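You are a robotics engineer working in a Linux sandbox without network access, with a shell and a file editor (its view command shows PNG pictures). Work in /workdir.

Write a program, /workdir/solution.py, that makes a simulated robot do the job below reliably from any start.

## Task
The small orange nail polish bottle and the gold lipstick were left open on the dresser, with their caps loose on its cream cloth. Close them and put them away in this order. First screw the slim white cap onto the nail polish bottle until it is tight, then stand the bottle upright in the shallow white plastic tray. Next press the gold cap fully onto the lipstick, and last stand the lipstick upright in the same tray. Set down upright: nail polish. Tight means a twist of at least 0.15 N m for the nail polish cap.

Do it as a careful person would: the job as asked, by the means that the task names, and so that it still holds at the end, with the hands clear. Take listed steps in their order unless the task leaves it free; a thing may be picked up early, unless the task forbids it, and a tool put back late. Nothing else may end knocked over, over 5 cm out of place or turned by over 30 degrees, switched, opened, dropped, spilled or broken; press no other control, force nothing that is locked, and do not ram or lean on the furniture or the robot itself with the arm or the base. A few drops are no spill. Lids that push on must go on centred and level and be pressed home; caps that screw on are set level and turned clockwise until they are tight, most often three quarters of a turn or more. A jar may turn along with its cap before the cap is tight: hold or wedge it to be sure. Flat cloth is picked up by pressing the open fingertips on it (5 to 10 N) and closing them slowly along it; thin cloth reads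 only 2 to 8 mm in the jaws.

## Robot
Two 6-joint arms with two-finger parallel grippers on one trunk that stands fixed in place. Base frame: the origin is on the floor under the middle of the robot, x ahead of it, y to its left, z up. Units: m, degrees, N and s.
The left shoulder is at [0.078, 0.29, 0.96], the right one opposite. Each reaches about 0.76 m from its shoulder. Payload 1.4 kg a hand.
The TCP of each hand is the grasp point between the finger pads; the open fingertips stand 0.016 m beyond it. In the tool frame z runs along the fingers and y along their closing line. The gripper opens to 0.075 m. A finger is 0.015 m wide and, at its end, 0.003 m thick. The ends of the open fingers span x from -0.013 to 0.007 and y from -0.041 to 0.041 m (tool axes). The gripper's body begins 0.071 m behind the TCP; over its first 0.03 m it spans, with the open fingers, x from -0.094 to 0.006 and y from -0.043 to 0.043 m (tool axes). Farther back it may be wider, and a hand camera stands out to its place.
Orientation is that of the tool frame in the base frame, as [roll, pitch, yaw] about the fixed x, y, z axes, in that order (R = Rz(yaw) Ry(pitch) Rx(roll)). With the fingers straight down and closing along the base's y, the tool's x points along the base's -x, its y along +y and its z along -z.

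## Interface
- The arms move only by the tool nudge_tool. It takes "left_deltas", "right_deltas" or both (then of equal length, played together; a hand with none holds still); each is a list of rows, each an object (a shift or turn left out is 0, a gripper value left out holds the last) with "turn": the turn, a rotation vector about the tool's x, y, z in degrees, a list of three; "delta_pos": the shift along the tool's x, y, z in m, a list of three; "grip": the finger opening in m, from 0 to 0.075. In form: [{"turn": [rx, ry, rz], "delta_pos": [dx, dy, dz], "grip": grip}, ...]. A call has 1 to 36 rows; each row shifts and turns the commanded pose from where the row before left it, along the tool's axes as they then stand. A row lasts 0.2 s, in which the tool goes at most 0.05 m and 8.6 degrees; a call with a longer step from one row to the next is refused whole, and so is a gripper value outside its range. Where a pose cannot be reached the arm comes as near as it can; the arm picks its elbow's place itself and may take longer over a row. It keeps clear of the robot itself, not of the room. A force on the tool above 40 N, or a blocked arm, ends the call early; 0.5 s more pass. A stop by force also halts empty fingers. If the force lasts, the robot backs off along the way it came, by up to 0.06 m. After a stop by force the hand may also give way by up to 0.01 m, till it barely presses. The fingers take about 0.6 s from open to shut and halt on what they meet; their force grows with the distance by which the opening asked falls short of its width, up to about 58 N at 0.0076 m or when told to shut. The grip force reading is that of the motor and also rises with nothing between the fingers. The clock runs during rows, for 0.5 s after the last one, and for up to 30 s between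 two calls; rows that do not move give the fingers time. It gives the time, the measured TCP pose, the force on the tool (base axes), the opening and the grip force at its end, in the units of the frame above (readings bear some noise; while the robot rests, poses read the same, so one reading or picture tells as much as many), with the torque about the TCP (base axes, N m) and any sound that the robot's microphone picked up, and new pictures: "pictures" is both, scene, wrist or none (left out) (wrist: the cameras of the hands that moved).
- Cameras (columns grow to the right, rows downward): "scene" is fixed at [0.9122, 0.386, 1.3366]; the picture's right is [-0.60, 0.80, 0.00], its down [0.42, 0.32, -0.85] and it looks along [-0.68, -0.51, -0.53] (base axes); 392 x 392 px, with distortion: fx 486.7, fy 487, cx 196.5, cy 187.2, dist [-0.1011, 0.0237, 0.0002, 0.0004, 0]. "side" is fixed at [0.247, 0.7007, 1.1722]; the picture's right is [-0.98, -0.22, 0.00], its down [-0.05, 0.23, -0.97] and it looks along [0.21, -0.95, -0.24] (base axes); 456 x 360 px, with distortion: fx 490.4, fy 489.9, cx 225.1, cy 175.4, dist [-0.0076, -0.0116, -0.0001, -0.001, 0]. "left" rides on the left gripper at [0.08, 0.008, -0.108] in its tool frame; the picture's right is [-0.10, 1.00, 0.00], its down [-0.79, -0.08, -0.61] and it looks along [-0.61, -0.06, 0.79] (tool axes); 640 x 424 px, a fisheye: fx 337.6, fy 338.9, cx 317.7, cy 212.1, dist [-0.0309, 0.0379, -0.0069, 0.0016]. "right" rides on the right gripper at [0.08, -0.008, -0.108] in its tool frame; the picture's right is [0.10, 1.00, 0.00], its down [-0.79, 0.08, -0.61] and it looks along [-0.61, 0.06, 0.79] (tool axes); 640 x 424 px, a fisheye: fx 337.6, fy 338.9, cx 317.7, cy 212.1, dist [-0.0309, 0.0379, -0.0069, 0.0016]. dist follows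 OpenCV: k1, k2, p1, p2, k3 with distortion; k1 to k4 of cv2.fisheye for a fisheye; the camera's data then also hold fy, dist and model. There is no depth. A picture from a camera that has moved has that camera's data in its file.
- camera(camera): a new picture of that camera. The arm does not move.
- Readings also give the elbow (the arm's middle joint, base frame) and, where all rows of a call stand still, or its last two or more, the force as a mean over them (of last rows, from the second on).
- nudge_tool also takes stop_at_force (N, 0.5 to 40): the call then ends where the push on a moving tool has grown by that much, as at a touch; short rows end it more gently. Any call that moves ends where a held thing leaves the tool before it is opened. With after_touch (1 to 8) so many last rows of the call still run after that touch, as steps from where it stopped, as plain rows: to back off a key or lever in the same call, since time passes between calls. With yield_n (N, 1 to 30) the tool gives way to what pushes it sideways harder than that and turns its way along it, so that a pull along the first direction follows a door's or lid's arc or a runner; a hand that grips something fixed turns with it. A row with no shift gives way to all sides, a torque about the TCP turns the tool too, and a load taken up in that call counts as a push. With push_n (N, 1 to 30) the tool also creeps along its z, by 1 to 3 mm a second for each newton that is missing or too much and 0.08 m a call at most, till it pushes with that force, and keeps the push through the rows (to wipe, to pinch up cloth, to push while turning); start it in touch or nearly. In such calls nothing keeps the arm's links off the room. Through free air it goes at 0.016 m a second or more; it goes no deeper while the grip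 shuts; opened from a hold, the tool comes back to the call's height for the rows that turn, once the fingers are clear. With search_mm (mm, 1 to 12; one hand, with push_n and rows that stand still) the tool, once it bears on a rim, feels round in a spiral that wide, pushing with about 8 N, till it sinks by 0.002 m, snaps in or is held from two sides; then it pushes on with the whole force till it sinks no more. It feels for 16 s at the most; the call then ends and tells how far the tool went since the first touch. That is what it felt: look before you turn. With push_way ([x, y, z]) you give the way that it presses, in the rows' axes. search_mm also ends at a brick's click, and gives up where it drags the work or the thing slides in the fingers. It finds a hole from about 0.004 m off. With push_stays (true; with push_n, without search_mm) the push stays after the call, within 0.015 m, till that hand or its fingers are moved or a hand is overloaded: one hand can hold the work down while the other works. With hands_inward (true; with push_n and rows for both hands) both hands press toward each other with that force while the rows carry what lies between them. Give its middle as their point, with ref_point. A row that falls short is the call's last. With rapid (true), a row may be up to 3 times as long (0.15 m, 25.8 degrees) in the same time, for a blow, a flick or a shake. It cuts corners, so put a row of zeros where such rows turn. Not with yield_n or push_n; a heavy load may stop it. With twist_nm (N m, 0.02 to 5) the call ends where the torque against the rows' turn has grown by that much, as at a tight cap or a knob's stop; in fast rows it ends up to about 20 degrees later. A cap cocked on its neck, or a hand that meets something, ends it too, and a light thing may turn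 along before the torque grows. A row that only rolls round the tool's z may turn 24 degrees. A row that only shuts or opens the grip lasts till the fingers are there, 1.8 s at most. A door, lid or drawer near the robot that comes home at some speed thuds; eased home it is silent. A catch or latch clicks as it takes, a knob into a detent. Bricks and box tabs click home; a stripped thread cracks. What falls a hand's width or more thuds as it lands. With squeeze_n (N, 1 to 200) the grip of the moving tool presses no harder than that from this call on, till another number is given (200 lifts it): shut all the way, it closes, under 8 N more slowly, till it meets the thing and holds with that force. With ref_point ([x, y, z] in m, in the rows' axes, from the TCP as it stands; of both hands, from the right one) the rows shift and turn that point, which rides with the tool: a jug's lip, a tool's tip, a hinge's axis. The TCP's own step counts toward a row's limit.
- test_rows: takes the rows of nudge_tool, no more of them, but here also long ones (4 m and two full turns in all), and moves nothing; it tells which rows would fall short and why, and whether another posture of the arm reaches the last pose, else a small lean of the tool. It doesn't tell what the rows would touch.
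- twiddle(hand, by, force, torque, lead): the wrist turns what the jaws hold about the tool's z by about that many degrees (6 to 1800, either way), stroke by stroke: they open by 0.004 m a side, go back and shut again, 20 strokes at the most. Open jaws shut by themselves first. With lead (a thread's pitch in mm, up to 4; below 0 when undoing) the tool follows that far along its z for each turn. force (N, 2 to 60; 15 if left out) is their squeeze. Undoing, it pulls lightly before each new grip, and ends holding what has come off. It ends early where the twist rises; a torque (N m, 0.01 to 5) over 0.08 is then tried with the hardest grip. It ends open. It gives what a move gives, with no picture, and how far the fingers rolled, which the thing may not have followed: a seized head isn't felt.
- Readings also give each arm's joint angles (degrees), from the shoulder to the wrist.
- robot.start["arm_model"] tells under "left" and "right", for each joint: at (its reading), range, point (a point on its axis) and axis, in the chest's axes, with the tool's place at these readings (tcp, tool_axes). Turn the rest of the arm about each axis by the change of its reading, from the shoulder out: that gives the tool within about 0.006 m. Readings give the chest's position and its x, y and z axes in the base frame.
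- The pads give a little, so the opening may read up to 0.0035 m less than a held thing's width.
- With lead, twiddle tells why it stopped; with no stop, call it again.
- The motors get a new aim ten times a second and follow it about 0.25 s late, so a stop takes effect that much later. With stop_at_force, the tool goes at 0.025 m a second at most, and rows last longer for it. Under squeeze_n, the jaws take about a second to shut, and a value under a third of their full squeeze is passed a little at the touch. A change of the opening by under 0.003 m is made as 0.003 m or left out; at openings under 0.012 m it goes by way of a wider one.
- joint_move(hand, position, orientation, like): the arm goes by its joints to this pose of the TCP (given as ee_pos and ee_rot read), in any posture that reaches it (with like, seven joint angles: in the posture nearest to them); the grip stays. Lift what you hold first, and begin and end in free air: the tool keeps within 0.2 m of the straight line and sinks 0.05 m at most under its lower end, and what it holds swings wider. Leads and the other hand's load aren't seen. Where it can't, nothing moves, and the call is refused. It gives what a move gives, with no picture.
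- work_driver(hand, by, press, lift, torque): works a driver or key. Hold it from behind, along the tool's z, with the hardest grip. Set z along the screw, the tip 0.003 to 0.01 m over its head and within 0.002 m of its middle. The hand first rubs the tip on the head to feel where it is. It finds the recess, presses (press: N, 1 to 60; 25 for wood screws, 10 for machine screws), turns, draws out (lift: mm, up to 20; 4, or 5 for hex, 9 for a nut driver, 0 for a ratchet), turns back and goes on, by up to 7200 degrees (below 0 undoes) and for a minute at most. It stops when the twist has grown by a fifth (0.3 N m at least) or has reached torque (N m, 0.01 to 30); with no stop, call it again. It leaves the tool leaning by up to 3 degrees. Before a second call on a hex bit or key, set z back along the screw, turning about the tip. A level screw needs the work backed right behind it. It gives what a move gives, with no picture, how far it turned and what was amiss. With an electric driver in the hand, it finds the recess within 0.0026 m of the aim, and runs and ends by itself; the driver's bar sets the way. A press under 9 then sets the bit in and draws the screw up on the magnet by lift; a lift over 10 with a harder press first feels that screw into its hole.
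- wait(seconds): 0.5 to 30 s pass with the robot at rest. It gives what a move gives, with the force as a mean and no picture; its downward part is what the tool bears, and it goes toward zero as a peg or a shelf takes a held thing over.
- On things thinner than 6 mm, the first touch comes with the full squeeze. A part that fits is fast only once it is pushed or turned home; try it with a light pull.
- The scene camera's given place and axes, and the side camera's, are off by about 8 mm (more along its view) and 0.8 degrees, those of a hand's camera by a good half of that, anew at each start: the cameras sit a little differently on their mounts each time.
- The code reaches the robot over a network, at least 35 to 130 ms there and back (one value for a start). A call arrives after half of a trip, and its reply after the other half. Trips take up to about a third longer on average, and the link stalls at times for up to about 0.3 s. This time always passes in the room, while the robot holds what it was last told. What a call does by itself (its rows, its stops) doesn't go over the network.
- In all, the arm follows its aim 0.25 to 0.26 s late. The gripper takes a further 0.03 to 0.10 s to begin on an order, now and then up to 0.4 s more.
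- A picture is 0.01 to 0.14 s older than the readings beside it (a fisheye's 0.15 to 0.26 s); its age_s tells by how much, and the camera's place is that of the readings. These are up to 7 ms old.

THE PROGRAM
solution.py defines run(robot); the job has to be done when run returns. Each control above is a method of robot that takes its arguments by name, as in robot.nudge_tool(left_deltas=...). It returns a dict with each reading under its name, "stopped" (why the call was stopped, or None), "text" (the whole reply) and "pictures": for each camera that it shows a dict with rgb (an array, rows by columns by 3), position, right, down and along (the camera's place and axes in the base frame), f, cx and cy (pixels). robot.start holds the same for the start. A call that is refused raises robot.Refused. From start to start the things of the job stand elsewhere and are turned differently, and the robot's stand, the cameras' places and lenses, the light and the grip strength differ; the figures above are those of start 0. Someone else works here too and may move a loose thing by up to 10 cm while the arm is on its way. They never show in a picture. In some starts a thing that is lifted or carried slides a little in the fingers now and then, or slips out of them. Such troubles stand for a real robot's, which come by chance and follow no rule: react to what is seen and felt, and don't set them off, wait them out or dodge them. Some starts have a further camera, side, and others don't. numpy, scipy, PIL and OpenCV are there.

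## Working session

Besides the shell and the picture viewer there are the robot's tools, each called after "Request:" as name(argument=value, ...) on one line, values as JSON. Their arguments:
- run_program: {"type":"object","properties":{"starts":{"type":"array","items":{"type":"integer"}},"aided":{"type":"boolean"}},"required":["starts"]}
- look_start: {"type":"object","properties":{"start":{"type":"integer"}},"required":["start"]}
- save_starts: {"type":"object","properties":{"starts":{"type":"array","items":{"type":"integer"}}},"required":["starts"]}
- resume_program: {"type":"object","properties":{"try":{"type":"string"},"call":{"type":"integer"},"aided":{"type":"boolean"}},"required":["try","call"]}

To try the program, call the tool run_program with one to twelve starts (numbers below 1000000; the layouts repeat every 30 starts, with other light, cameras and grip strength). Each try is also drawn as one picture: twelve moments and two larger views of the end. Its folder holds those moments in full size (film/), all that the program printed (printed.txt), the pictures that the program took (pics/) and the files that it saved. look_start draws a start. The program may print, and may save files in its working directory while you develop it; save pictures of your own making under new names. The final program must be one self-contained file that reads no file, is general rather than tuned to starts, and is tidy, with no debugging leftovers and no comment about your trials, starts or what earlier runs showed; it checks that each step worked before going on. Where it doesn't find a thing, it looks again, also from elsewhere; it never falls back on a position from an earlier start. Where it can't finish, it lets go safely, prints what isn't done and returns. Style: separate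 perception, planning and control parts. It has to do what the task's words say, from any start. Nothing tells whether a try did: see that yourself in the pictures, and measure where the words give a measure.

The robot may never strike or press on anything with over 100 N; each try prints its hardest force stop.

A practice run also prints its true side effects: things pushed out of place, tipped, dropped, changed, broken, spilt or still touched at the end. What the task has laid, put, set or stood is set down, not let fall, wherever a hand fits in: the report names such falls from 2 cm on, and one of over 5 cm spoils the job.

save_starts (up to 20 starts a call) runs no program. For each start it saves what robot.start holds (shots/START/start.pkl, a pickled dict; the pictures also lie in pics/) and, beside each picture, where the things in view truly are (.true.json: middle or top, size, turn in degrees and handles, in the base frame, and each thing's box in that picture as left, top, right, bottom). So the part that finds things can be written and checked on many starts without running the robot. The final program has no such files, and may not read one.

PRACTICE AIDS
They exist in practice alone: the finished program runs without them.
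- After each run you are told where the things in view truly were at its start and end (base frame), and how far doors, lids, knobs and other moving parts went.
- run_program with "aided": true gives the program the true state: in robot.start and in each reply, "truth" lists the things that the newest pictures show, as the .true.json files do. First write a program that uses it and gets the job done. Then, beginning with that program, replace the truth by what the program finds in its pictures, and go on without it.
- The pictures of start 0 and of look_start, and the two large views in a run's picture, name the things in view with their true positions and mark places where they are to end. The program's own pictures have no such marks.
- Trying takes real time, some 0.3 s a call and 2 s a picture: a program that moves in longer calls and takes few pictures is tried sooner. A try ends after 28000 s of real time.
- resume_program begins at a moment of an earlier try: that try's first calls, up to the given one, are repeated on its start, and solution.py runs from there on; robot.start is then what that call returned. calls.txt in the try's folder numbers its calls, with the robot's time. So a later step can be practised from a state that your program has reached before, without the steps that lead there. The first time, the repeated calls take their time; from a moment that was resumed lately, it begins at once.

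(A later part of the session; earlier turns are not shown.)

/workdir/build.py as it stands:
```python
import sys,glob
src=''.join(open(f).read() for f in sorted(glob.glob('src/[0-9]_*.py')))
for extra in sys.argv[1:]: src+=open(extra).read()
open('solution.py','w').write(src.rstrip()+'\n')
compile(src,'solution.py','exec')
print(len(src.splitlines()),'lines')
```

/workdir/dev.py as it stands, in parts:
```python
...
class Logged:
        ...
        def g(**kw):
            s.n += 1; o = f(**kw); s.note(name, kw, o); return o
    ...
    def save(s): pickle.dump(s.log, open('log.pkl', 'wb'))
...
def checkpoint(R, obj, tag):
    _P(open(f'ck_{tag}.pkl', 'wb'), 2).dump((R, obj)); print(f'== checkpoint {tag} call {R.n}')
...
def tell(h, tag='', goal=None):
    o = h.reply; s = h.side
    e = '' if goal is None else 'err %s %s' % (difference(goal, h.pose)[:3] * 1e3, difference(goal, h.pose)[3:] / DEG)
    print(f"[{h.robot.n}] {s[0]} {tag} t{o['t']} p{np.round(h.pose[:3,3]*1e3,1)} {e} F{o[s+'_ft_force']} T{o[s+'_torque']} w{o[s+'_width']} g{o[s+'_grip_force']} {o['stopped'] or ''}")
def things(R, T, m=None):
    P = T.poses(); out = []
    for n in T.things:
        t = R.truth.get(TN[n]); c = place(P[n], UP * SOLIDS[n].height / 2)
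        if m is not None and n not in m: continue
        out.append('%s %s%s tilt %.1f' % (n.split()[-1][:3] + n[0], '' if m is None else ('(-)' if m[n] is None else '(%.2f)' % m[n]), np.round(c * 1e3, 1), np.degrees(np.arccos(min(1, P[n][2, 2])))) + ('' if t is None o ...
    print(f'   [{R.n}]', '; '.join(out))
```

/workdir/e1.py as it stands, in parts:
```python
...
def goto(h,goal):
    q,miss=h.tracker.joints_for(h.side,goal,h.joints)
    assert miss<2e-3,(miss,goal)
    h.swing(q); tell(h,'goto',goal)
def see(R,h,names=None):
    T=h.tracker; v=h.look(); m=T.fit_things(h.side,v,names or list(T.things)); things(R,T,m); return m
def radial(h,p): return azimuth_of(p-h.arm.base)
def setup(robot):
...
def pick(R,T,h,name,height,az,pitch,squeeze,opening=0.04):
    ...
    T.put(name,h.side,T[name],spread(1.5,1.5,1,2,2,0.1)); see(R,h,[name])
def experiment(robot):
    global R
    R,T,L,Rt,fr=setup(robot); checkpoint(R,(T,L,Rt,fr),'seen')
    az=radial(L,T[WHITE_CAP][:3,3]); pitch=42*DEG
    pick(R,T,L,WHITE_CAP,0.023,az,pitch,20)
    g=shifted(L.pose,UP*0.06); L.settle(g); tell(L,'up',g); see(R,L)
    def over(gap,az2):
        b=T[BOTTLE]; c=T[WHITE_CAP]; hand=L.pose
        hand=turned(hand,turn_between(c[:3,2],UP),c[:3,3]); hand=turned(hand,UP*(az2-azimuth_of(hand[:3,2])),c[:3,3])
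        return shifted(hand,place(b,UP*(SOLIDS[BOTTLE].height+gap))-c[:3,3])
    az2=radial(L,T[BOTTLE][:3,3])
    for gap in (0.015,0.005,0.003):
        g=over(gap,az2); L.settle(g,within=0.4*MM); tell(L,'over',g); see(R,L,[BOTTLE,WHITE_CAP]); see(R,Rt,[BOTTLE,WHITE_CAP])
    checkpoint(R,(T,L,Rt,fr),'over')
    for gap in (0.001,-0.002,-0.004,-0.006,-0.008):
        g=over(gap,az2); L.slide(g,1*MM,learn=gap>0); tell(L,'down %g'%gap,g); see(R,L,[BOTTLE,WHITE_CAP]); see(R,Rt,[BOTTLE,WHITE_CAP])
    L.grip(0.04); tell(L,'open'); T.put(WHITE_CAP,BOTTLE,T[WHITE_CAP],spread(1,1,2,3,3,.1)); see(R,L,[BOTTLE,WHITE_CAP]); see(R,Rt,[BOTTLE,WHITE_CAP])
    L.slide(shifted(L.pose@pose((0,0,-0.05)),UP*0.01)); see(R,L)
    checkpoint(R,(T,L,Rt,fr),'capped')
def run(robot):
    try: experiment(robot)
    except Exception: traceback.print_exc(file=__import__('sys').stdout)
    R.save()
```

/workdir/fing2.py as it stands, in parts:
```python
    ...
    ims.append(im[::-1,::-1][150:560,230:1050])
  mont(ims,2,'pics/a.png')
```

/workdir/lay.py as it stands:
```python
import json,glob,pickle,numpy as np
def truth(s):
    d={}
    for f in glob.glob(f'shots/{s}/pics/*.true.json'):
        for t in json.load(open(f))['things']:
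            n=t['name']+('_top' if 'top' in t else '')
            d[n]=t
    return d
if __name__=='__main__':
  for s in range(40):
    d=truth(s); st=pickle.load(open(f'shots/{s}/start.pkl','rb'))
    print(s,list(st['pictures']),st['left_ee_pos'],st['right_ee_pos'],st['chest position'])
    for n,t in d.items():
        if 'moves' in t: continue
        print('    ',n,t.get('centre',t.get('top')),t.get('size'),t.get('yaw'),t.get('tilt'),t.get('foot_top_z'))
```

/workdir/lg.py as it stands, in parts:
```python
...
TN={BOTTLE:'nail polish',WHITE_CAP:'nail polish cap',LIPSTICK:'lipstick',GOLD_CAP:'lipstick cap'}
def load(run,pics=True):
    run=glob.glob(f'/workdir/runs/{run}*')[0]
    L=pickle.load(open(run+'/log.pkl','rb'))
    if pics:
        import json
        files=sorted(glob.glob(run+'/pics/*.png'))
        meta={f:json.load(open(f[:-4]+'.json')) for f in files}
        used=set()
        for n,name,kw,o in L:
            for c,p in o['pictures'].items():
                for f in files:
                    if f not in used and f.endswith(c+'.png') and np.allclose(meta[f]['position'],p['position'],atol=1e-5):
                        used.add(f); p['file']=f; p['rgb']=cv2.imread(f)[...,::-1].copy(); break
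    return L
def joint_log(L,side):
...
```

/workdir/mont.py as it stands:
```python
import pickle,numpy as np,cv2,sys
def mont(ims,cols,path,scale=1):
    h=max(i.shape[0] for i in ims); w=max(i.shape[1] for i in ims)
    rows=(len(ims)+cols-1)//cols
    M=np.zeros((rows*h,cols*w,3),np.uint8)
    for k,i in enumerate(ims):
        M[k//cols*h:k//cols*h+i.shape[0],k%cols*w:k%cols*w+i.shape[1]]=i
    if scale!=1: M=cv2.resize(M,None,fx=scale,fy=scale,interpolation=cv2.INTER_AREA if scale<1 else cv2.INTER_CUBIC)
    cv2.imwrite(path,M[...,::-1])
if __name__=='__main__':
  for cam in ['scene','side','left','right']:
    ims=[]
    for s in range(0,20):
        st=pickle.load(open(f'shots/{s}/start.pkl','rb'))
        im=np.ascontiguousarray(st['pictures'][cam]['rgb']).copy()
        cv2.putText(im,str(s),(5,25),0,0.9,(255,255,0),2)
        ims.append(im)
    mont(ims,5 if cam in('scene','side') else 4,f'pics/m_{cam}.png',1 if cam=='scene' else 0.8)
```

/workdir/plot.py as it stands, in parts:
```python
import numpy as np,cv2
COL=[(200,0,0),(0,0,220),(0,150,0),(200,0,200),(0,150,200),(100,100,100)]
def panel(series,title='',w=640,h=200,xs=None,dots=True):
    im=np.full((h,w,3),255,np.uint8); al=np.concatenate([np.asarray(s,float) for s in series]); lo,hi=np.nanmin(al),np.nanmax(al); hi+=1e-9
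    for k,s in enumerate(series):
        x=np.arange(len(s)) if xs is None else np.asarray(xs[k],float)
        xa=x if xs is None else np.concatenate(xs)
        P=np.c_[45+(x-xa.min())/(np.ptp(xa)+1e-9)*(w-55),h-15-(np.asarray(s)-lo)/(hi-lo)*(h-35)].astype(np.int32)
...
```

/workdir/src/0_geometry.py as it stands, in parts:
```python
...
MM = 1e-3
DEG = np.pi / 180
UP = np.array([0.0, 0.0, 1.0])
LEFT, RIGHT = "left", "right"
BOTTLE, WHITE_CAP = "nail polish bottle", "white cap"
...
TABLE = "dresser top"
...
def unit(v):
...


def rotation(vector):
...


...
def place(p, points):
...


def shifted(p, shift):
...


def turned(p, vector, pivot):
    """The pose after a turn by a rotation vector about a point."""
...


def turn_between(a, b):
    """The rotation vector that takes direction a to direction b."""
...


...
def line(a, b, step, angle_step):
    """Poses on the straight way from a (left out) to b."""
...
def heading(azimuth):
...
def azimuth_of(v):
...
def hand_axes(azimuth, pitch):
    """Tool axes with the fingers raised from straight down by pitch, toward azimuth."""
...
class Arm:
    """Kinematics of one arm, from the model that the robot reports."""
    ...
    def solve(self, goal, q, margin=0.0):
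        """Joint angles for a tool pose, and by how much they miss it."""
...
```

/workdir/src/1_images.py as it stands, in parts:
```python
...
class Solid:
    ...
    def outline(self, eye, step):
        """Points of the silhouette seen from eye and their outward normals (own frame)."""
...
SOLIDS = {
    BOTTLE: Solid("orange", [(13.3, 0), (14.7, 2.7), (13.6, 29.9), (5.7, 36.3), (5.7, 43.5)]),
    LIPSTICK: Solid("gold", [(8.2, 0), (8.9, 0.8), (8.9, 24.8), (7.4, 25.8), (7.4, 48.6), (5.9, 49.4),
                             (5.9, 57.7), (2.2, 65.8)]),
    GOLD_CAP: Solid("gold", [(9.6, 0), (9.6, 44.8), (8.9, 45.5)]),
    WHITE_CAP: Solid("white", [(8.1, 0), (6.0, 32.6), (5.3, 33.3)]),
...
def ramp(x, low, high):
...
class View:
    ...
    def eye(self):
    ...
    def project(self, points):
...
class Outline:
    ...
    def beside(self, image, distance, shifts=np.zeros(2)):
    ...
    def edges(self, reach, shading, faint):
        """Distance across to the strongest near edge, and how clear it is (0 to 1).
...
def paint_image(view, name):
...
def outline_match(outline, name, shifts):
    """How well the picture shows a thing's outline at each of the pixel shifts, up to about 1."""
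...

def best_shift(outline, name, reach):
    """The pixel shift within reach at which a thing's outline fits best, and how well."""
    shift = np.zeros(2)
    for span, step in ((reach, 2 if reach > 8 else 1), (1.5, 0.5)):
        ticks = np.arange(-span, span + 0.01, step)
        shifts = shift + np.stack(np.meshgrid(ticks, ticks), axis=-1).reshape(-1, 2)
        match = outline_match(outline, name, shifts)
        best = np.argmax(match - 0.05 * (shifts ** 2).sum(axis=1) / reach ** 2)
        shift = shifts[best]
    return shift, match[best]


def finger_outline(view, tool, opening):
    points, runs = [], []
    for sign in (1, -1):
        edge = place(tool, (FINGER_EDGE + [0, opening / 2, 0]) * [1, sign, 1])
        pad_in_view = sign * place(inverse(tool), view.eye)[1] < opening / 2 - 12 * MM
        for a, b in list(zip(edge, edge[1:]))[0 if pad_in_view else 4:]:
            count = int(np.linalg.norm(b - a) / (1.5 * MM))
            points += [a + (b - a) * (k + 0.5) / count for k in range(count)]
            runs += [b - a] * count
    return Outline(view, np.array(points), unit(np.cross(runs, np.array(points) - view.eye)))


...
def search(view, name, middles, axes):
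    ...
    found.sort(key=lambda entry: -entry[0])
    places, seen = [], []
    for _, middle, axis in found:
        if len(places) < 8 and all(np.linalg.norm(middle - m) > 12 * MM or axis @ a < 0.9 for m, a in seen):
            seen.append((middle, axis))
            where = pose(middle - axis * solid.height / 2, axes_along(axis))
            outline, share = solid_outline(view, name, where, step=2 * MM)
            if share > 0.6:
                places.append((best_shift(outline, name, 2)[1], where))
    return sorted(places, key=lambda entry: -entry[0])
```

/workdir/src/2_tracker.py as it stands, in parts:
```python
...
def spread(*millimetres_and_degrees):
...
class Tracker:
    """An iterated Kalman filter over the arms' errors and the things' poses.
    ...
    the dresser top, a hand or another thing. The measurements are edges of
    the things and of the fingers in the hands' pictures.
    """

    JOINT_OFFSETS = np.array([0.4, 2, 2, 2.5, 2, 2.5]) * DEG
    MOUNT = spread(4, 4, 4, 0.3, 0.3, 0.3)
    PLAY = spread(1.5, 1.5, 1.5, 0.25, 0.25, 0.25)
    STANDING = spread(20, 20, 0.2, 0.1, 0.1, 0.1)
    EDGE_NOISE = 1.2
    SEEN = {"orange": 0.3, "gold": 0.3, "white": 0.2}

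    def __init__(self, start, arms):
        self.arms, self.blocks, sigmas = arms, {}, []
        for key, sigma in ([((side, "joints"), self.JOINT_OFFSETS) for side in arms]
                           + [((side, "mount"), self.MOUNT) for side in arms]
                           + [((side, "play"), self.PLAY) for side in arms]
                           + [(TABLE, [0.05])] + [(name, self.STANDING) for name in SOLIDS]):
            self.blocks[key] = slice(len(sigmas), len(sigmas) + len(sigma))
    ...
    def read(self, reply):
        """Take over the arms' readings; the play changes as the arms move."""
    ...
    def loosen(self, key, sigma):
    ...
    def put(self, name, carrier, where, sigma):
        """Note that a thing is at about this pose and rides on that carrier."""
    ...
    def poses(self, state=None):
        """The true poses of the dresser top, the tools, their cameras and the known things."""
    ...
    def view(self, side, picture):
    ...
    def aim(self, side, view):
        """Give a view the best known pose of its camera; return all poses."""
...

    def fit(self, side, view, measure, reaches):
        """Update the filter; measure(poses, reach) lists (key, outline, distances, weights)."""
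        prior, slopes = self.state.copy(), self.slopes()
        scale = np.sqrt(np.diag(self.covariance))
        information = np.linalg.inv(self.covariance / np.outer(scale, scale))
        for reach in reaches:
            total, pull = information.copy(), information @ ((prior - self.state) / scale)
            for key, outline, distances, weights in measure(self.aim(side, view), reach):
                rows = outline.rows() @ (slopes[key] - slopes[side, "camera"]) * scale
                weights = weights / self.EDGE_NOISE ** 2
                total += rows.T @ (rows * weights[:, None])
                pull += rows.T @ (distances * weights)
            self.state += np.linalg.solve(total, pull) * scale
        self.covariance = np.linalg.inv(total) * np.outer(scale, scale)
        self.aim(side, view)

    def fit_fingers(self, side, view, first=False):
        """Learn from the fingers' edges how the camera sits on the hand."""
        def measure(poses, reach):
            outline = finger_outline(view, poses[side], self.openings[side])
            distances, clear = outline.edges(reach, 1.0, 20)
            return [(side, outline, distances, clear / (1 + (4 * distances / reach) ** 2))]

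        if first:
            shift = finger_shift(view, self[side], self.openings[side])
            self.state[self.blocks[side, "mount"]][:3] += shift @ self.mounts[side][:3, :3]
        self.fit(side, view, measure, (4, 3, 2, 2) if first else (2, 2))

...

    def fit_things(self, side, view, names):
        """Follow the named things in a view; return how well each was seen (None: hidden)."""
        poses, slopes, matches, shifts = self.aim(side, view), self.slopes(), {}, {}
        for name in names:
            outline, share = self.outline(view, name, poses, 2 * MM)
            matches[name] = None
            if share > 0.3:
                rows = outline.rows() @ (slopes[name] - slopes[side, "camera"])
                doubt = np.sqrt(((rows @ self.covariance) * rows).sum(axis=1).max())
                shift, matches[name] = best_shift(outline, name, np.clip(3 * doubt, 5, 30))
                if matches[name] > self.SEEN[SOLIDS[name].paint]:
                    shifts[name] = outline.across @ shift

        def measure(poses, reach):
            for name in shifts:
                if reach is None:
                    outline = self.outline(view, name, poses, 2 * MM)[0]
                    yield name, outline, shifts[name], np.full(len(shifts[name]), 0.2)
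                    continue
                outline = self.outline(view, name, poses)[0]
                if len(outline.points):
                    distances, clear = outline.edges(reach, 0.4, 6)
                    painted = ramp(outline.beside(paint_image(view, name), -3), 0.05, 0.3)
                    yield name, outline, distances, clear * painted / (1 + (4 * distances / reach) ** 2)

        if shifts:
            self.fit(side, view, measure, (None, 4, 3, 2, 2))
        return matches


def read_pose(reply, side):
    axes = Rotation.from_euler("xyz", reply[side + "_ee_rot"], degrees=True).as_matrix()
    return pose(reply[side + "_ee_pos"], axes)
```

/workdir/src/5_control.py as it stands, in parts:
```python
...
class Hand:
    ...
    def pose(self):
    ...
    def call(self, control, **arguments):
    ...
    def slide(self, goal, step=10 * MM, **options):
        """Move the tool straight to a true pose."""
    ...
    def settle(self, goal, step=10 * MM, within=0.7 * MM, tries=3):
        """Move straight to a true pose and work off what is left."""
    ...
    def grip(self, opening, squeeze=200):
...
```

```bash
cd /workdir && cat > a4.py <<'E'
from lg import *
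from plot import panel
from mont import mont
from scipy.optimize import least_squares
L=load('008_start1',False); J=joint_log(L,LEFT)[2:110]
ims=[]
for j in range(6):
    im=np.full((330,420,3),255,np.uint8)
    cv2.line(im,(210,0),(210,330),(200,200,200)); cv2.line(im,(0,165),(420,165),(200,200,200))
    for e in J:
        dq=(e['q']-e['q0'])[j]/DEG; lag=(e['aims'][-1]-e['q'])[j]/DEG; lag0=(e['aims'][0]-e['q0'])[j]/DEG
        sc=120 if j in(1,2,3) else 250
        cv2.circle(im,(int(210+np.clip(dq,-1.6,1.6)*125),int(165-lag*sc)),2,(255,0,0) if lag>lag0 else (0,0,255),-1)
    cv2.putText(im,'J%d lag vs dq'%(j+1),(5,15),0,.5,(0,0,0)); ims.append(im)
mont(ims,3,'pics/a.png')
E
python3 a4.py
```

```text
(no output)
```

View /workdir/pics/a.png

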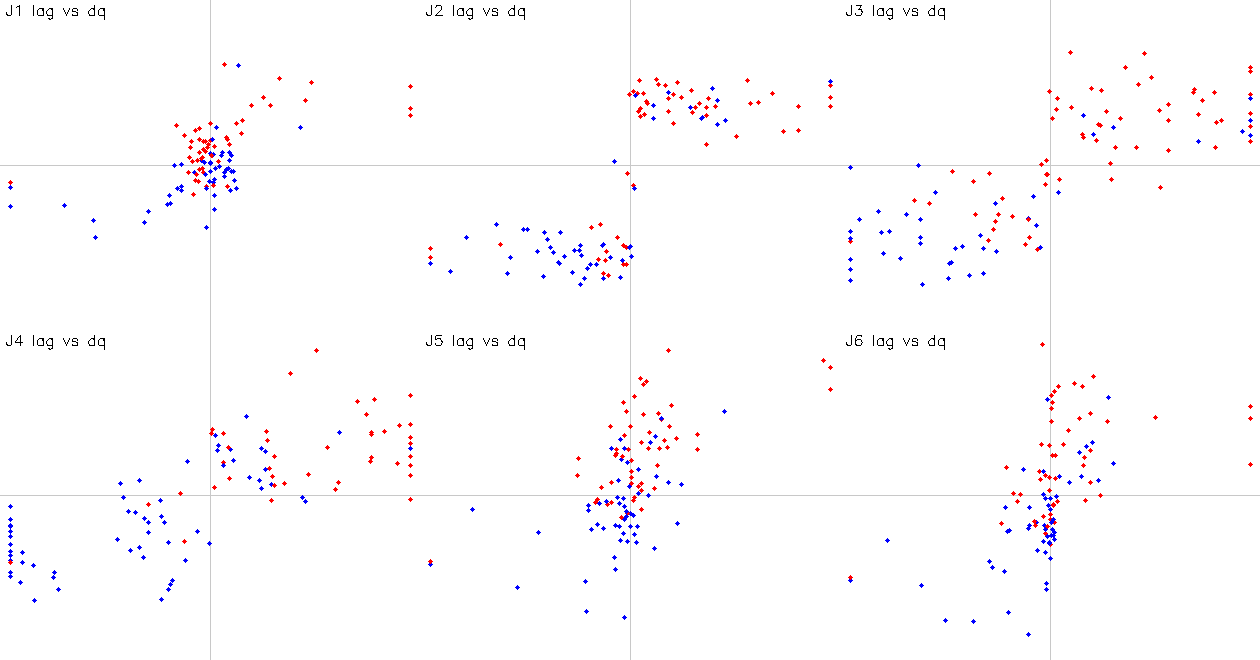

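```bash
cd /workdir && cat >> lg.py <<'E'
def overlay(T,side,view,names=None,crop=None,scale=3,size=110,fingers=True):
    P=T.aim(side,view); im=np.clip(view.rgb,0,255).astype(np.uint8)
    names=names or list(T.things)
    c=np.mean([view.project(place(P[n],UP*SOLIDS[n].height/2)) for n in names],0) if crop is None else np.array(crop)
    x0,y0=(c-size/2).astype(int)
    M=np.array([[scale,0,-x0*scale],[0,scale,-y0*scale]],float)
    im=cv2.warpAffine(im,M,(size*scale,size*scale),flags=cv2.INTER_CUBIC)
    O=[(T.outline(view,n,P)[0],(0,255,0)) for n in T.things]
    if fingers: O.append((finger_outline(view,P[side],T.openings[side]),(0,255,255)))
    for o,col in O:
        for p in o.pixels: cv2.circle(im,tuple(np.round((p-[x0,y0])*scale).astype(int).tolist()),0,col,-1)
    return np.ascontiguousarray(im[::-1,::-1])
E
cat > a5.py <<'E'
from lg import *
from mont import mont
L=load('006'); st=L[0][3]
T=Tracker(st,{h:Arm(st,h) for h in(LEFT,RIGHT)}); done=set(); ims=[]
tr={t['name']:t for l in L[:4] for t in l[3].get('truth',[])}
for n,name,kw,o in L[1:20]:
    if name!='camera': T.read(o); continue
    (h,p),=o['pictures'].items(); v=T.view(h,p); T.tints.setdefault(h,v.tint); T.fit_fingers(h,v,h not in done); done.add(h)
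    if not T.things:
        for nm in SOLIDS: T.put(nm,TABLE,pose(np.r_[tr[TN[nm]]['centre'][:2],0.8]+[.01,0,0]),T.STANDING)
    m=T.fit_things(h,v,list(T.things)); P=T.poses()
    print(n,h,np.array([x or 0 for x in m.values()]),np.concatenate([(P[n][:2,3]-tr[TN[n]]['centre'][:2])*1e3 for n in T.things]),round(T.table_height,4),round(np.sqrt(T.covariance[T.blocks[TABLE],T.blocks[TABLE]][0,0])*1e3,1))
    print('     J',T.state[T.blocks[h,'joints']]/DEG,'mount',T.state[T.blocks[h,'mount']]/spread(1,1,1,1,1,1),'play',T.state[T.blocks[h,'play']]/spread(1,1,1,1,1,1))
    if n in(8,10,12): ims.append(overlay(T,h,v,scale=2,size=300))
mont(ims,3,'pics/a.png')
E
python3 a5.py| sed 's/  */ /g'
```

```text
2 left [0.95 0.91 0.99 0.28] [ 8.66 -3.7 15.01 -4.44 14.7 1.63 8.1 1.6 ] 0.7995 10.5
 J [ 0. -0.39 -0.05 -0.08 0.29 -0.6 ] mount [-1.09 -1.84 3.66 -0.09 -0.15 -0.22] play [ 0.04 0. -0.02 -0. -0. 0.01]
4 left [0.96 0.89 0.94 0.23] [ 2.7 -2.74 4.99 -3.95 5.88 -1.75 3.93 -0.92] 0.7971 4.9
 J [-0.08 0. 0.15 0.11 -0.23 -2.25] mount [-0.9 -1.92 3.71 -0.12 -0.24 -0.23] play [ 1.53 -0.03 0.41 -0.05 0.04 0.02]
6 left [0.95 0.89 1. 0.22] [ 1.62 -2.52 4.09 -4.04 5.33 -2.05 2.86 -0.84] 0.7978 4.5
 J [-0.09 -0.26 0.44 0.05 -0.23 -2.31] mount [-0.94 -1.94 3.71 -0.14 -0.23 -0.25] play [ 0.72 0.22 0.69 -0.12 0.03 0.03]
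8 left [0.92 0.92 0.97 0.23] [ 1.05 -2.58 3.25 -3.88 4.12 -1.91 1.86 -0.86] 0.7975 4.3
 J [-0.1 -0.23 0.44 0.07 -0.31 -2.27] mount [-0.9 -1.95 3.71 -0.14 -0.24 -0.24] play [ 0.13 0.32 0.43 -0.06 -0.06 -0.05]
10 right [0.96 0.95 1. 0.26] [ 4.01 -8.55 6.42 -10.14 6.69 -7.45 4.72 -6.55] 0.7904 3.8
 J [ 0.63 1.76 -4.76 3.43 0.61 -2.69] mount [ 2.01 -3.6 -6.48 0.06 0.02 -0. ] play [-1.13 1.44 -0.04 0.13 0.17 -0.06]
12 right [0.97 0.71 0.55 0.21] [ 4.63 -7.11 6.22 -8.32 7.21 -6.6 5.87 -5.58] 0.7814 3.4
 J [ 0.5 0.31 -2.11 1.8 0.14 -0.31] mount [ 1.88 -3.65 -6.5 0.05 0.06 -0.04] play [-1.73 0.31 -3.79 0.12 0.04 0.47]
15 left [0.79 0.89 0.8 0.35] [ 2.48 -7. 3.63 -8.36 4.42 -7. 3.55 -5.98] 0.7833 3.2
 J [ 0.18 1.64 0.88 -1.84 -0.46 -2.53] mount [-1.34 -2.05 3.75 -0.19 -0.08 -0.29] play [-1.16 1.24 2.59 -0.13 -0.14 -0.12]
19 left [0.81 0.81 0.71 0.16] [ 1.96 -6.89 3.01 -8.09 3.68 -6.78 2.92 -5.88] 0.7852 3.0
 J [ 0.18 1.54 0.6 -1.44 -0.48 -2.56] mount [-1.52 -2.05 3.76 -0.19 -0.01 -0.32] play [-1.45 1.08 3.37 -0.16 -0.19 -0.13]
```

View /workdir/pics/a.png

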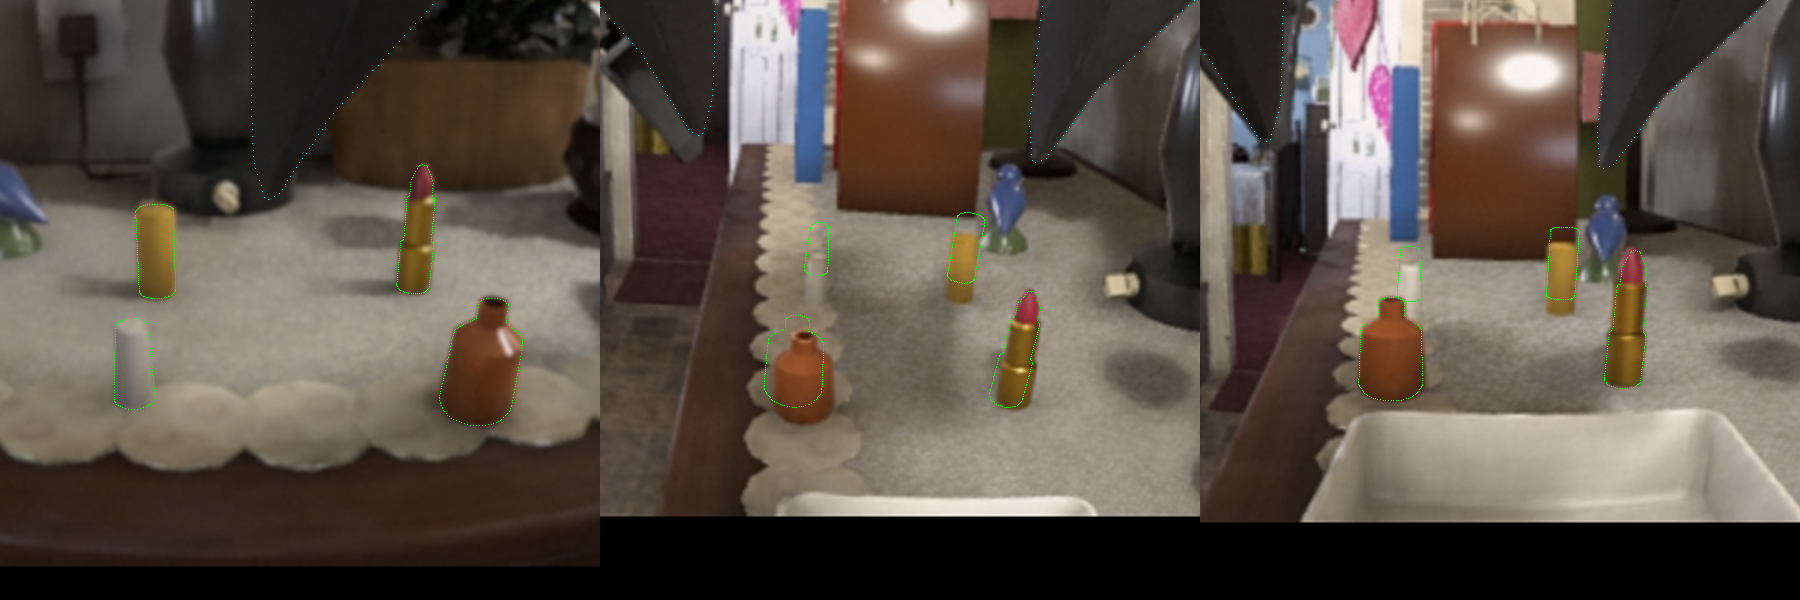

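```bash
cd /workdir && cat > a6.py <<'E'
from lg import *
from lay import truth
st=pickle.load(open('shots/0/start.pkl','rb')); A={h:Arm(st,h) for h in(LEFT,RIGHT)}
def marg(h,g):
    a=A[h]; q0=a.home.copy(); q0[0]=-azimuth_of(g[:3,3]-a.base)
    if g[2,2]>-0.7: q0[1:4]=np.array([10,110,-60])*DEG
    q0[5]=0
    q,m=a.solve(g,q0)
    return (np.minimum(q-a.limits[:,0],a.limits[:,1]-q).min()/DEG if m<1e-3 else -99),q/DEG
print('bottle level grasp margins, by azimuth offset from dresser normal (pitch 90 | 85 | 80)')
for s in range(0,30,2):
    t=truth(s); b=np.array(t['nail polish']['centre']); w=np.array(t['nail polish cap']['centre']); g=np.array(t['lipstick cap']['centre']); n=unit((w-g)*[1,1,0]); az=azimuth_of(-n)
    edge=0.065-(b-w)@n; b[2]=0.815
    print(s,'edge %.3f r %.3f rad-az %3.0f'%(edge,np.linalg.norm((b-A[LEFT].base)[:2]),(azimuth_of(b-A[LEFT].base)-az)/DEG),' | '.join(' '.join('%3.0f'%marg(LEFT,pose(b,hand_axes(az+d*DEG,p*DEG)))[0] for d in(-30,-15,0,15)) for p in(90,85,80)))
print('air')
for z in(0.86,0.92,0.98):
  for x,y in((0.3,-0.05),(0.35,-0.05),(0.35,0.0),(0.4,0),(0.4,-0.05),(0.35,-0.12),(0.4,-0.12),(0.42,0.02),(0.3,0.05)):
    p=np.array([x,y,z]); ra=azimuth_of(p-A[LEFT].base)
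    print(p,'R %3.0f'%marg(RIGHT,pose(p+UP*0.046,hand_axes(azimuth_of(p-A[RIGHT].base),0)))[0],'R+5cm %3.0f'%marg(RIGHT,pose(p+UP*0.096,hand_axes(azimuth_of(p-A[RIGHT].base),0)))[0],'L',' '.join('%3.0f'%marg(LEFT,pose(p,hand_axes(ra+d*DEG,90*DEG)))[0] for d in(-45,-30,-15,0,15,30,45)),'rad %.0f'%(ra/DEG))
E
python3 a6.py
```

```text
bottle level grasp margins, by azimuth offset from dresser normal (pitch 90 | 85 | 80)
0 edge 0.051 r 0.509 rad-az  17   5 -99 -99 -99 |  20   9   3   0 |  27  21  13  10
2 edge 0.048 r 0.492 rad-az  18   3 -99 -99 -99 |  20   7   0 -99 |  25  19  11   7
4 edge 0.061 r 0.486 rad-az   9 -99 -99 -99 -99 |  10   1 -99 -99 |  23  12   7   6Traceback (most recent call last):
  File "/workdir/a6.py", line 12, in <module>
    t=truth(s); b=np.array(t['nail polish']['centre']); w=np.array(t['nail polish cap']['centre']); g=np.array(t['lipstick cap']['centre']); n=unit((w-g)*[1,1,0]); az=azimuth_of(-n)
                                                                                                               ~^^^^^^^^^^^^^^^^
KeyError: 'lipstick cap'
```

```bash
cd /workdir && cat >> lay.py <<'E'
def full(s):
    d=dict(truth(s%30+30)) if s%30<10 else {}
    d.update(truth(s%30))
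    m=d.get('music box'); 
    yaw=next((d[k]['yaw']+90 for k in('nail polish cap','lipstick cap','silk flower basket') if k in d),None)
    if yaw is None: yaw=m['yaw']+160
    x=np.array([np.cos(np.radians(yaw)),np.sin(np.radians(yaw)),0]); y=np.cross([0,0,1],x)
    o=np.array(m['centre'])*[1,1,0]
    d.setdefault('nail polish cap',dict(centre=o+0.34*x+0.175*y+[0,0,.818])); d.setdefault('lipstick cap',dict(centre=o+0.34*x+0.075*y+[0,0,.824]))
    return d,o,x,y
E
sed -i 's/from lay import truth/from lay import full/; s/t=truth(s);/t=full(s)[0];/' a6.py; python3 a6.py
```

```text
bottle level grasp margins, by azimuth offset from dresser normal (pitch 90 | 85 | 80)
0 edge 0.051 r 0.509 rad-az  17   5 -99 -99 -99 |  20   9   3   0 |  27  21  13  10
2 edge 0.048 r 0.492 rad-az  18   3 -99 -99 -99 |  20   7   0 -99 |  25  19  11   7
4 edge 0.061 r 0.486 rad-az   9 -99 -99 -99 -99 |  10   1 -99 -99 |  23  12   7   6
6 edge 0.042 r 0.522 rad-az   9   4 -99 -99 -99 |  16   8   4   3 |  28  18  13  13
8 edge 0.077 r 0.523 rad-az  23  12   4 -99 -99 |  18  16   8   4 |  21  28  18  14
10 edge 0.058 r 0.502 rad-az   9   0 -99 -99 -99 |  13   4 -99 -99 |  26  15  10   9
12 edge 0.058 r 0.548 rad-az   9   9   3   0 -99 |  21  13   9   8 |  33  23  18  18
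14 edge 0.090 r 0.572 rad-az  14  16  10   5   4 |  29  19  14  13 |  32  30  23  22
16 edge 0.059 r 0.478 rad-az  18   0 -99 -99 -99 |  17   5 -99 -99 |  25  17   8   4
18 edge 0.072 r 0.533 rad-az  16  10   3 -99 -99 |  24  13   7   5 |  29  24  17  15
20 edge 0.047 r 0.488 rad-az  12 -99 -99 -99 -99 |  13   3 -99 -99 |  26  14   8   6
22 edge 0.063 r 0.464 rad-az  18 -99 -99 -99 -99 |  15   2 -99 -99 |  24  14   5   2
24 edge 0.079 r 0.520 rad-az  15   7   0 -99 -99 |  21  10   5   3 |  30  21  14  12
26 edge 0.090 r 0.581 rad-az  11  17  10   7   6 |  28  20  15  14 |  36  30  24  23
28 edge 0.067 r 0.468 rad-az   9 -99 -99 -99 -99 |   7 -99 -99 -99 |  20   9   3   3
air
[ 0.3  -0.05  0.86] R  23 R+5cm  12 L -99 -99 -99 -99 -99 -99 -99 rad -56
[ 0.35 -0.05  0.86] R  18 R+5cm   7 L   1 -99 -99 -99 -99 -99   1 rad -50
[0.35 0.   0.86] R  11 R+5cm -99 L -99 -99 -99 -99 -99 -99 -99 rad -46
[0.4  0.   0.86] R -99 R+5cm -99 L   1 -99 -99 -99 -99 -99   1 rad -41
[ 0.4  -0.05  0.86] R  10 R+5cm -99 L   7   1 -99 -99 -99   1   7 rad -46
[ 0.35 -0.12  0.86] R  23 R+5cm  12 L  11   5   1 -99   1   5  11 rad -55
[ 0.4  -0.12  0.86] R  18 R+5cm   6 L  16  10   6   5   6  10  16 rad -51
[0.42 0.02 0.86] R -99 R+5cm -99 L   2 -99 -99 -99 -99 -99   2 rad -38
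[0.3  0.05 0.86] R  10 R+5cm -99 L -99 -99 -99 -99 -99 -99 -99 rad -46
[ 0.3  -0.05  0.92] R   9 R+5cm -99 L  10   5   1   0   1   5  10 rad -56
[ 0.35 -0.05  0.92] R   4 R+5cm -99 L  14   9   5   4   5   9  13 rad -50
[0.35 0.   0.92] R -99 R+5cm -99 L   9   4   0 -99   0   4   9 rad -46
[0.4  0.   0.92] R -99 R+5cm -99 L  13   9   5   4   5   9  13 rad -41
[ 0.4  -0.05  0.92] R -99 R+5cm -99 L  18  13  10   9  10  13  18 rad -46
[ 0.35 -0.12  0.92] R  10 R+5cm -99 L  21  16  13  12  13  16  21 rad -55
[ 0.4  -0.12  0.92] R   4 R+5cm -99 L  25  20  17  16  17  20  25 rad -51
[0.42 0.02 0.92] R -99 R+5cm -99 L  14   9   6   4   6   9  14 rad -38
[0.3  0.05 0.92] R -99 R+5cm -99 L   0 -99 -99 -99 -99 -99   0 rad -46
[ 0.3  -0.05  0.98] R -99 R+5cm -99 L  22  23  22  21  22  23  22 rad -56
[ 0.35 -0.05  0.98] R -99 R+5cm -99 L  24  25  23  23  23  25  24 rad -50
[0.35 0.   0.98] R -99 R+5cm -99 L  22  23  22  20  22  23  22 rad -46
[0.4  0.   0.98] R -99 R+5cm -99 L  24  25  23  23  23  25  24 rad -41
[ 0.4  -0.05  0.98] R -99 R+5cm -99 L  25  27  25  25  25  27  25 rad -46
[ 0.35 -0.12  0.98] R -99 R+5cm -99 L  26  29  27  26  27  29  26 rad -55
[ 0.4  -0.12  0.98] R -99 R+5cm -99 L  27  32  30  29  30  32  27 rad -51
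[0.42 0.02 0.98] R -99 R+5cm -99 L  24  25  23  23  23  25  24 rad -38
[0.3  0.05 0.98] R -99 R+5cm -99 L  16  13   7   5   7  13  16 rad -46
```

```bash
cd /workdir && python3 - <<'E'
s=open('src/1_images.py').read()
a=s.index('def best_shift'); b=s.index('def finger_outline')
s=s[:a]+'''def best_shift(outline, name, doubt):
    """The pixel shift at which a thing's outline fits best, given the shift's covariance, and how well."""
    reach = min(3.5 * np.sqrt(np.linalg.eigvalsh(doubt)[-1]), 90)
    shift = np.zeros(2)
    for span, step in ((reach, 2 if reach > 8 else 1), (1.5, 0.5)):
        ticks = np.arange(-(span // step), span // step + 1) * step
        shifts = shift + np.stack(np.meshgrid(ticks, ticks), axis=-1).reshape(-1, 2)
        surprise = (shifts @ np.linalg.inv(doubt) * shifts).sum(axis=1)
        shifts, surprise = shifts[surprise < 16], surprise[surprise < 16]
        match = outline_match(outline, name, shifts)
        best = np.argmax(match * (1 - 0.015 * surprise))
        shift = shifts[best]
    return shift, match[best]


'''+s[b:]
s=s.replace("best_shift(outline, name, 2)[1]","best_shift(outline, name, np.eye(2))[1]")
open('src/1_images.py','w').write(s)
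s=open('src/2_tracker.py').read()
a=s.index('    def fit(self'); b=s.index('    def fit_fingers')
s=s[:a]+'''    def fit(self, side, view, measure, reaches, guess=None):
        """Update the filter; measure(poses, reach) lists (key, outline, distances, weights)."""
        prior, slopes = self.state.copy(), self.slopes()
        scale = np.sqrt(np.diag(self.covariance))
        information = np.linalg.inv(self.covariance / np.outer(scale, scale))
        self.state = prior.copy() if guess is None else guess.copy()
        for reach in reaches:
            total, pull = information.copy(), information @ ((prior - self.state) / scale)
            for key, outline, distances, weights in measure(self.aim(side, view), reach):
                rows = outline.rows() @ (slopes[key] - slopes[side, "camera"]) * scale
                weights = weights / self.EDGE_NOISE ** 2
                total += rows.T @ (rows * weights[:, None])
                pull += rows.T @ (distances * weights)
            self.state += np.linalg.solve(total, pull) * scale
        self.covariance = np.linalg.inv(total) * np.outer(scale, scale)
        self.aim(side, view)

'''+s[b:]
a=s.index('    def fit_things'); b=s.index('def read_pose')
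s=s[:a]+'''    def spot(self, side, view, names):
        """Find the things' outlines one by one, each near where the ones before let it be expected.

        Returns the state that this suggests and how well each thing matched (None: hidden).
        """
        prior, covariance, slopes, matches = self.state.copy(), self.covariance, self.slopes(), {}
        for name in [n for n in SOLIDS if n in names]:
            outline, share = self.outline(view, name, self.aim(side, view), 2 * MM)
            matches[name] = None
            if share > 0.3:
                across = outline.across
                rows = outline.rows() @ (slopes[name] - slopes[side, "camera"])
                rows = np.linalg.solve(across.T @ across + 0.1 * np.eye(2), across.T @ rows)
                doubt = rows @ covariance @ rows.T + np.eye(2)
                shift, matches[name] = best_shift(outline, name, doubt + np.eye(2))
                if matches[name] > self.SEEN[SOLIDS[name].paint]:
                    gain = covariance @ rows.T @ np.linalg.inv(doubt)
                    self.state, covariance = self.state + gain @ shift, covariance - gain @ rows @ covariance
        guess, self.state = self.state, prior
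        return guess, matches

    def fit_things(self, side, view, names):
        """Follow the named things in a view; return how well each was seen (None: hidden)."""
        def measure(poses, reach):
            for name in seen:
                outline = self.outline(view, name, poses)[0]
                if len(outline.points):
                    distances, clear = outline.edges(reach, 0.4, 6)
                    painted = ramp(outline.beside(paint_image(view, name), -3), 0.05, 0.3)
                    yield name, outline, distances, clear * painted / (1 + (4 * distances / reach) ** 2)

        for name in names:
            self.loosen(name, self.HELD_CREEP if self.things[name][0] in self.arms else self.CREEP)
        guess, matches = self.spot(side, view, names)
        seen = [n for n, match in matches.items() if match and match > self.SEEN[SOLIDS[n].paint]]
        if seen:
            self.fit(side, view, measure, (4, 3, 2, 2), guess)
        return matches


'''+s[b:]
s=s.replace("    EDGE_NOISE = 1.2\n","    CREEP = spread(0.1, 0.1, 0.05, 0.02, 0.02, 0)\n    HELD_CREEP = spread(0.3, 0.3, 0.3, 0.5, 0.5, 0)\n    EDGE_NOISE = 1.2\n")
open('src/2_tracker.py','w').write(s)
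E
python3 a5.py| sed 's/  */ /g'
```

```text
2 left [0.95 0.91 1. 0.28] [ 8.63 -3.62 14.93 -4.32 14.58 1.7 8.09 1.67] 0.7993 10.5
 J [ 0. -0.38 -0.05 -0.08 0.29 -0.61] mount [-1.09 -1.84 3.66 -0.09 -0.15 -0.22] play [ 0.04 0. -0.02 -0. -0. 0.01]
4 left [0.96 0.88 0.93 0.23] [ 2.82 -2.75 5.2 -4. 6.06 -1.75 4.05 -0.91] 0.7973 4.9
 J [-0.08 -0.02 0.14 0.11 -0.22 -2.22] mount [-0.9 -1.92 3.71 -0.12 -0.24 -0.23] play [ 1.53 -0.02 0.41 -0.05 0.04 0.02]
6 left [0.95 0.91 1. 0.21] [ 1.57 -2.58 4.09 -4.18 5.31 -2.19 2.88 -0.94] 0.798 4.5
 J [-0.09 -0.29 0.45 0.06 -0.24 -2.31] mount [-0.94 -1.95 3.71 -0.14 -0.23 -0.25] play [ 0.72 0.23 0.71 -0.11 0.03 0.03]
8 left [0.91 0.92 0.97 0.23] [ 1.02 -2.6 3.23 -3.96 4.1 -1.98 1.85 -0.92] 0.7977 4.3
 J [-0.1 -0.25 0.44 0.08 -0.32 -2.27] mount [-0.9 -1.95 3.71 -0.14 -0.24 -0.24] play [ 0.12 0.32 0.47 -0.05 -0.06 -0.04]
10 right [0.96 0.97 1. 0.01] [ 5.54 -0.49 8.25 -0.46 8.2 2.22 5.38 2.41] 0.7986 3.7
 J [ 0.14 -3.14 1.98 -3.02 -1.35 0.56] mount [ 2. -3.97 -6.52 -0.12 0.02 0.01] play [ 0.76 0.27 -0.12 0. -0.12 -0. ]
12 right [0.99 0.98 0.99 0.19] [ 5.93 -0.19 8.4 0.38 8.24 2.92 5.59 2.89] 0.7974 3.2
 J [ 0.1 -2.88 2.34 -3.73 -1.34 0.52] mount [ 1.87 -4. -6.49 -0.13 0.06 -0.04] play [ 0.71 -0.37 -0.43 0.06 -0.06 0.01]
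15 left [0.83 0.9 0.9 0.34] [ 5.54 -0.74 7.47 -0.6 7.35 1.39 5.38 1.43] 0.7969 3.0
 J [-0.51 0.66 -0.52 0.35 -0.39 -2.44] mount [-1.29 -1.98 3.73 -0.16 -0.1 -0.29] play [-0.4 1.72 1.74 -0.12 -0.03 -0.09]
19 left [0.84 0.81 0. 0.17] [ 5.32 -0.84 7.16 -0.65 6.99 1.27 5.09 1.28] 0.7975 2.9
 J [-0.52 0.67 -0.65 0.51 -0.45 -2.49] mount [-1.48 -1.98 3.74 -0.16 -0.03 -0.32] play [-0.38 1.62 2.06 -0.09 -0.03 -0.15]
```

```bash
cd /workdir && python3 - <<'E'
s=open('e1.py').read()
a=s.index('def experiment')
open('ecommon.py','w').write(s[:a]+'''
def run(robot):
    try: experiment(robot)
    except Exception: traceback.print_exc(file=__import__('sys').stdout)
    R.save()
def over(T,L,cap,base,z,az2):
    b=T[base]; c=T[cap]; hand=L.pose
    hand=turned(hand,turn_between(c[:3,2],b[:3,2]),c[:3,3]); hand=turned(hand,UP*(az2-azimuth_of(hand[:3,2])),c[:3,3])
    return shifted(hand,place(b,UP*z)-c[:3,3])
''')
E
cat > e3.py <<'E'
def experiment(robot):
    global R
    R,T,L,Rt,fr=setup(robot); checkpoint(R,(T,L,Rt,fr),'seen')
    az=radial(L,T[WHITE_CAP][:3,3]); pitch=42*DEG; two=[BOTTLE,WHITE_CAP]
    pick(R,T,L,WHITE_CAP,0.023,az,pitch,20)
    g=shifted(L.pose,UP*0.06); L.slide(g); tell(L,'up',g); see(R,L)
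    az2=radial(L,T[BOTTLE][:3,3]); H=SOLIDS[BOTTLE].height
    for gap in (0.012,0.003,0.003):
        g=over(T,L,WHITE_CAP,BOTTLE,H+gap,az2); L.settle(g,within=0.8*MM); tell(L,'over',g); see(R,L,two); see(R,Rt,two)
    checkpoint(R,(T,L,Rt,fr),'over')
    g=over(T,L,WHITE_CAP,BOTTLE,H-0.006,az2); L.slide(g,5*MM,learn=False); tell(L,'down',g); see(R,L,two)
    L.grip(0.06); tell(L,'open'); T.put(WHITE_CAP,BOTTLE,T[WHITE_CAP],spread(1,1,2,3,3,.1)); see(R,L,two)
    L.slide(shifted(L.pose,-heading(az2)*0.045)); see(R,L)
    checkpoint(R,(T,L,Rt,fr),'capped')
    az3=fr[3]-20*DEG
    G=lambda back,up=0: pose(place(T[BOTTLE],UP*(0.014+up))-heading(az3)*back,hand_axes(az3,85*DEG))
    L.slide(G(0.05,0.03),15*MM); tell(L,'level',G(0.05,0.03)); see(R,L); see(R,Rt)
    L.settle(G(0.035,0.002),within=1.5*MM); tell(L,'level',G(0.035)); see(R,L); see(R,Rt)
    L.settle(G(0),within=1.2*MM); tell(L,'level',G(0)); see(R,L); see(R,Rt)
    L.grip(0,30); tell(L,'closed'); T.put(BOTTLE,LEFT,T[BOTTLE],spread(1,1,.5,1,1,.1)); see(R,L,two); see(R,Rt,two)
    checkpoint(R,(T,L,Rt,fr),'held')
    L.slide(shifted(L.pose,UP*0.055)); tell(L,'up'); see(R,L,two)
    P=np.array([0.37,-0.11,0.865]); ra=radial(Rt,P)
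    goto(Rt,pose(P+[-0.04,-0.04,0.13],hand_axes(ra,20*DEG)))
    L.settle(pose(P,hand_axes(-62*DEG,85*DEG)),12*MM,1.5*MM); tell(L,'air'); see(R,L,two); see(R,Rt,two)
    def C(up):
        c=T[BOTTLE]; ax=rotation(turn_between(UP,c[:3,2]))@hand_axes(ra,0)
        return pose(place(T[WHITE_CAP],UP*(0.029+up)),ax)
    Rt.grip(0.04)
    Rt.settle(C(0.028),within=1.5*MM); tell(Rt,'above',C(0.028)); see(R,Rt,two); see(R,L,two)
    Rt.settle(C(0.0),5*MM,within=0.8*MM); tell(Rt,'at',C(0)); see(R,Rt,two); see(R,L,two)
    Rt.settle(C(0.0),5*MM,within=0.8*MM); tell(Rt,'at',C(0)); see(R,Rt,two); see(R,L,two)
    R.camera(camera='scene'); R.camera(camera='side')
    checkpoint(R,(T,L,Rt,fr),'ready')
    for i in range(3):
        o=Rt.call('twiddle',hand=RIGHT,by=180,force=20,torque=0.22,lead=1.5); print(o['text']); tell(Rt,'twiddled'); see(R,Rt,two); print(R.truth['nail polish'],R.truth['nail polish cap'])
E
python3 build.py dev.py ecommon.py e3.py
```

```text
880 lines
```

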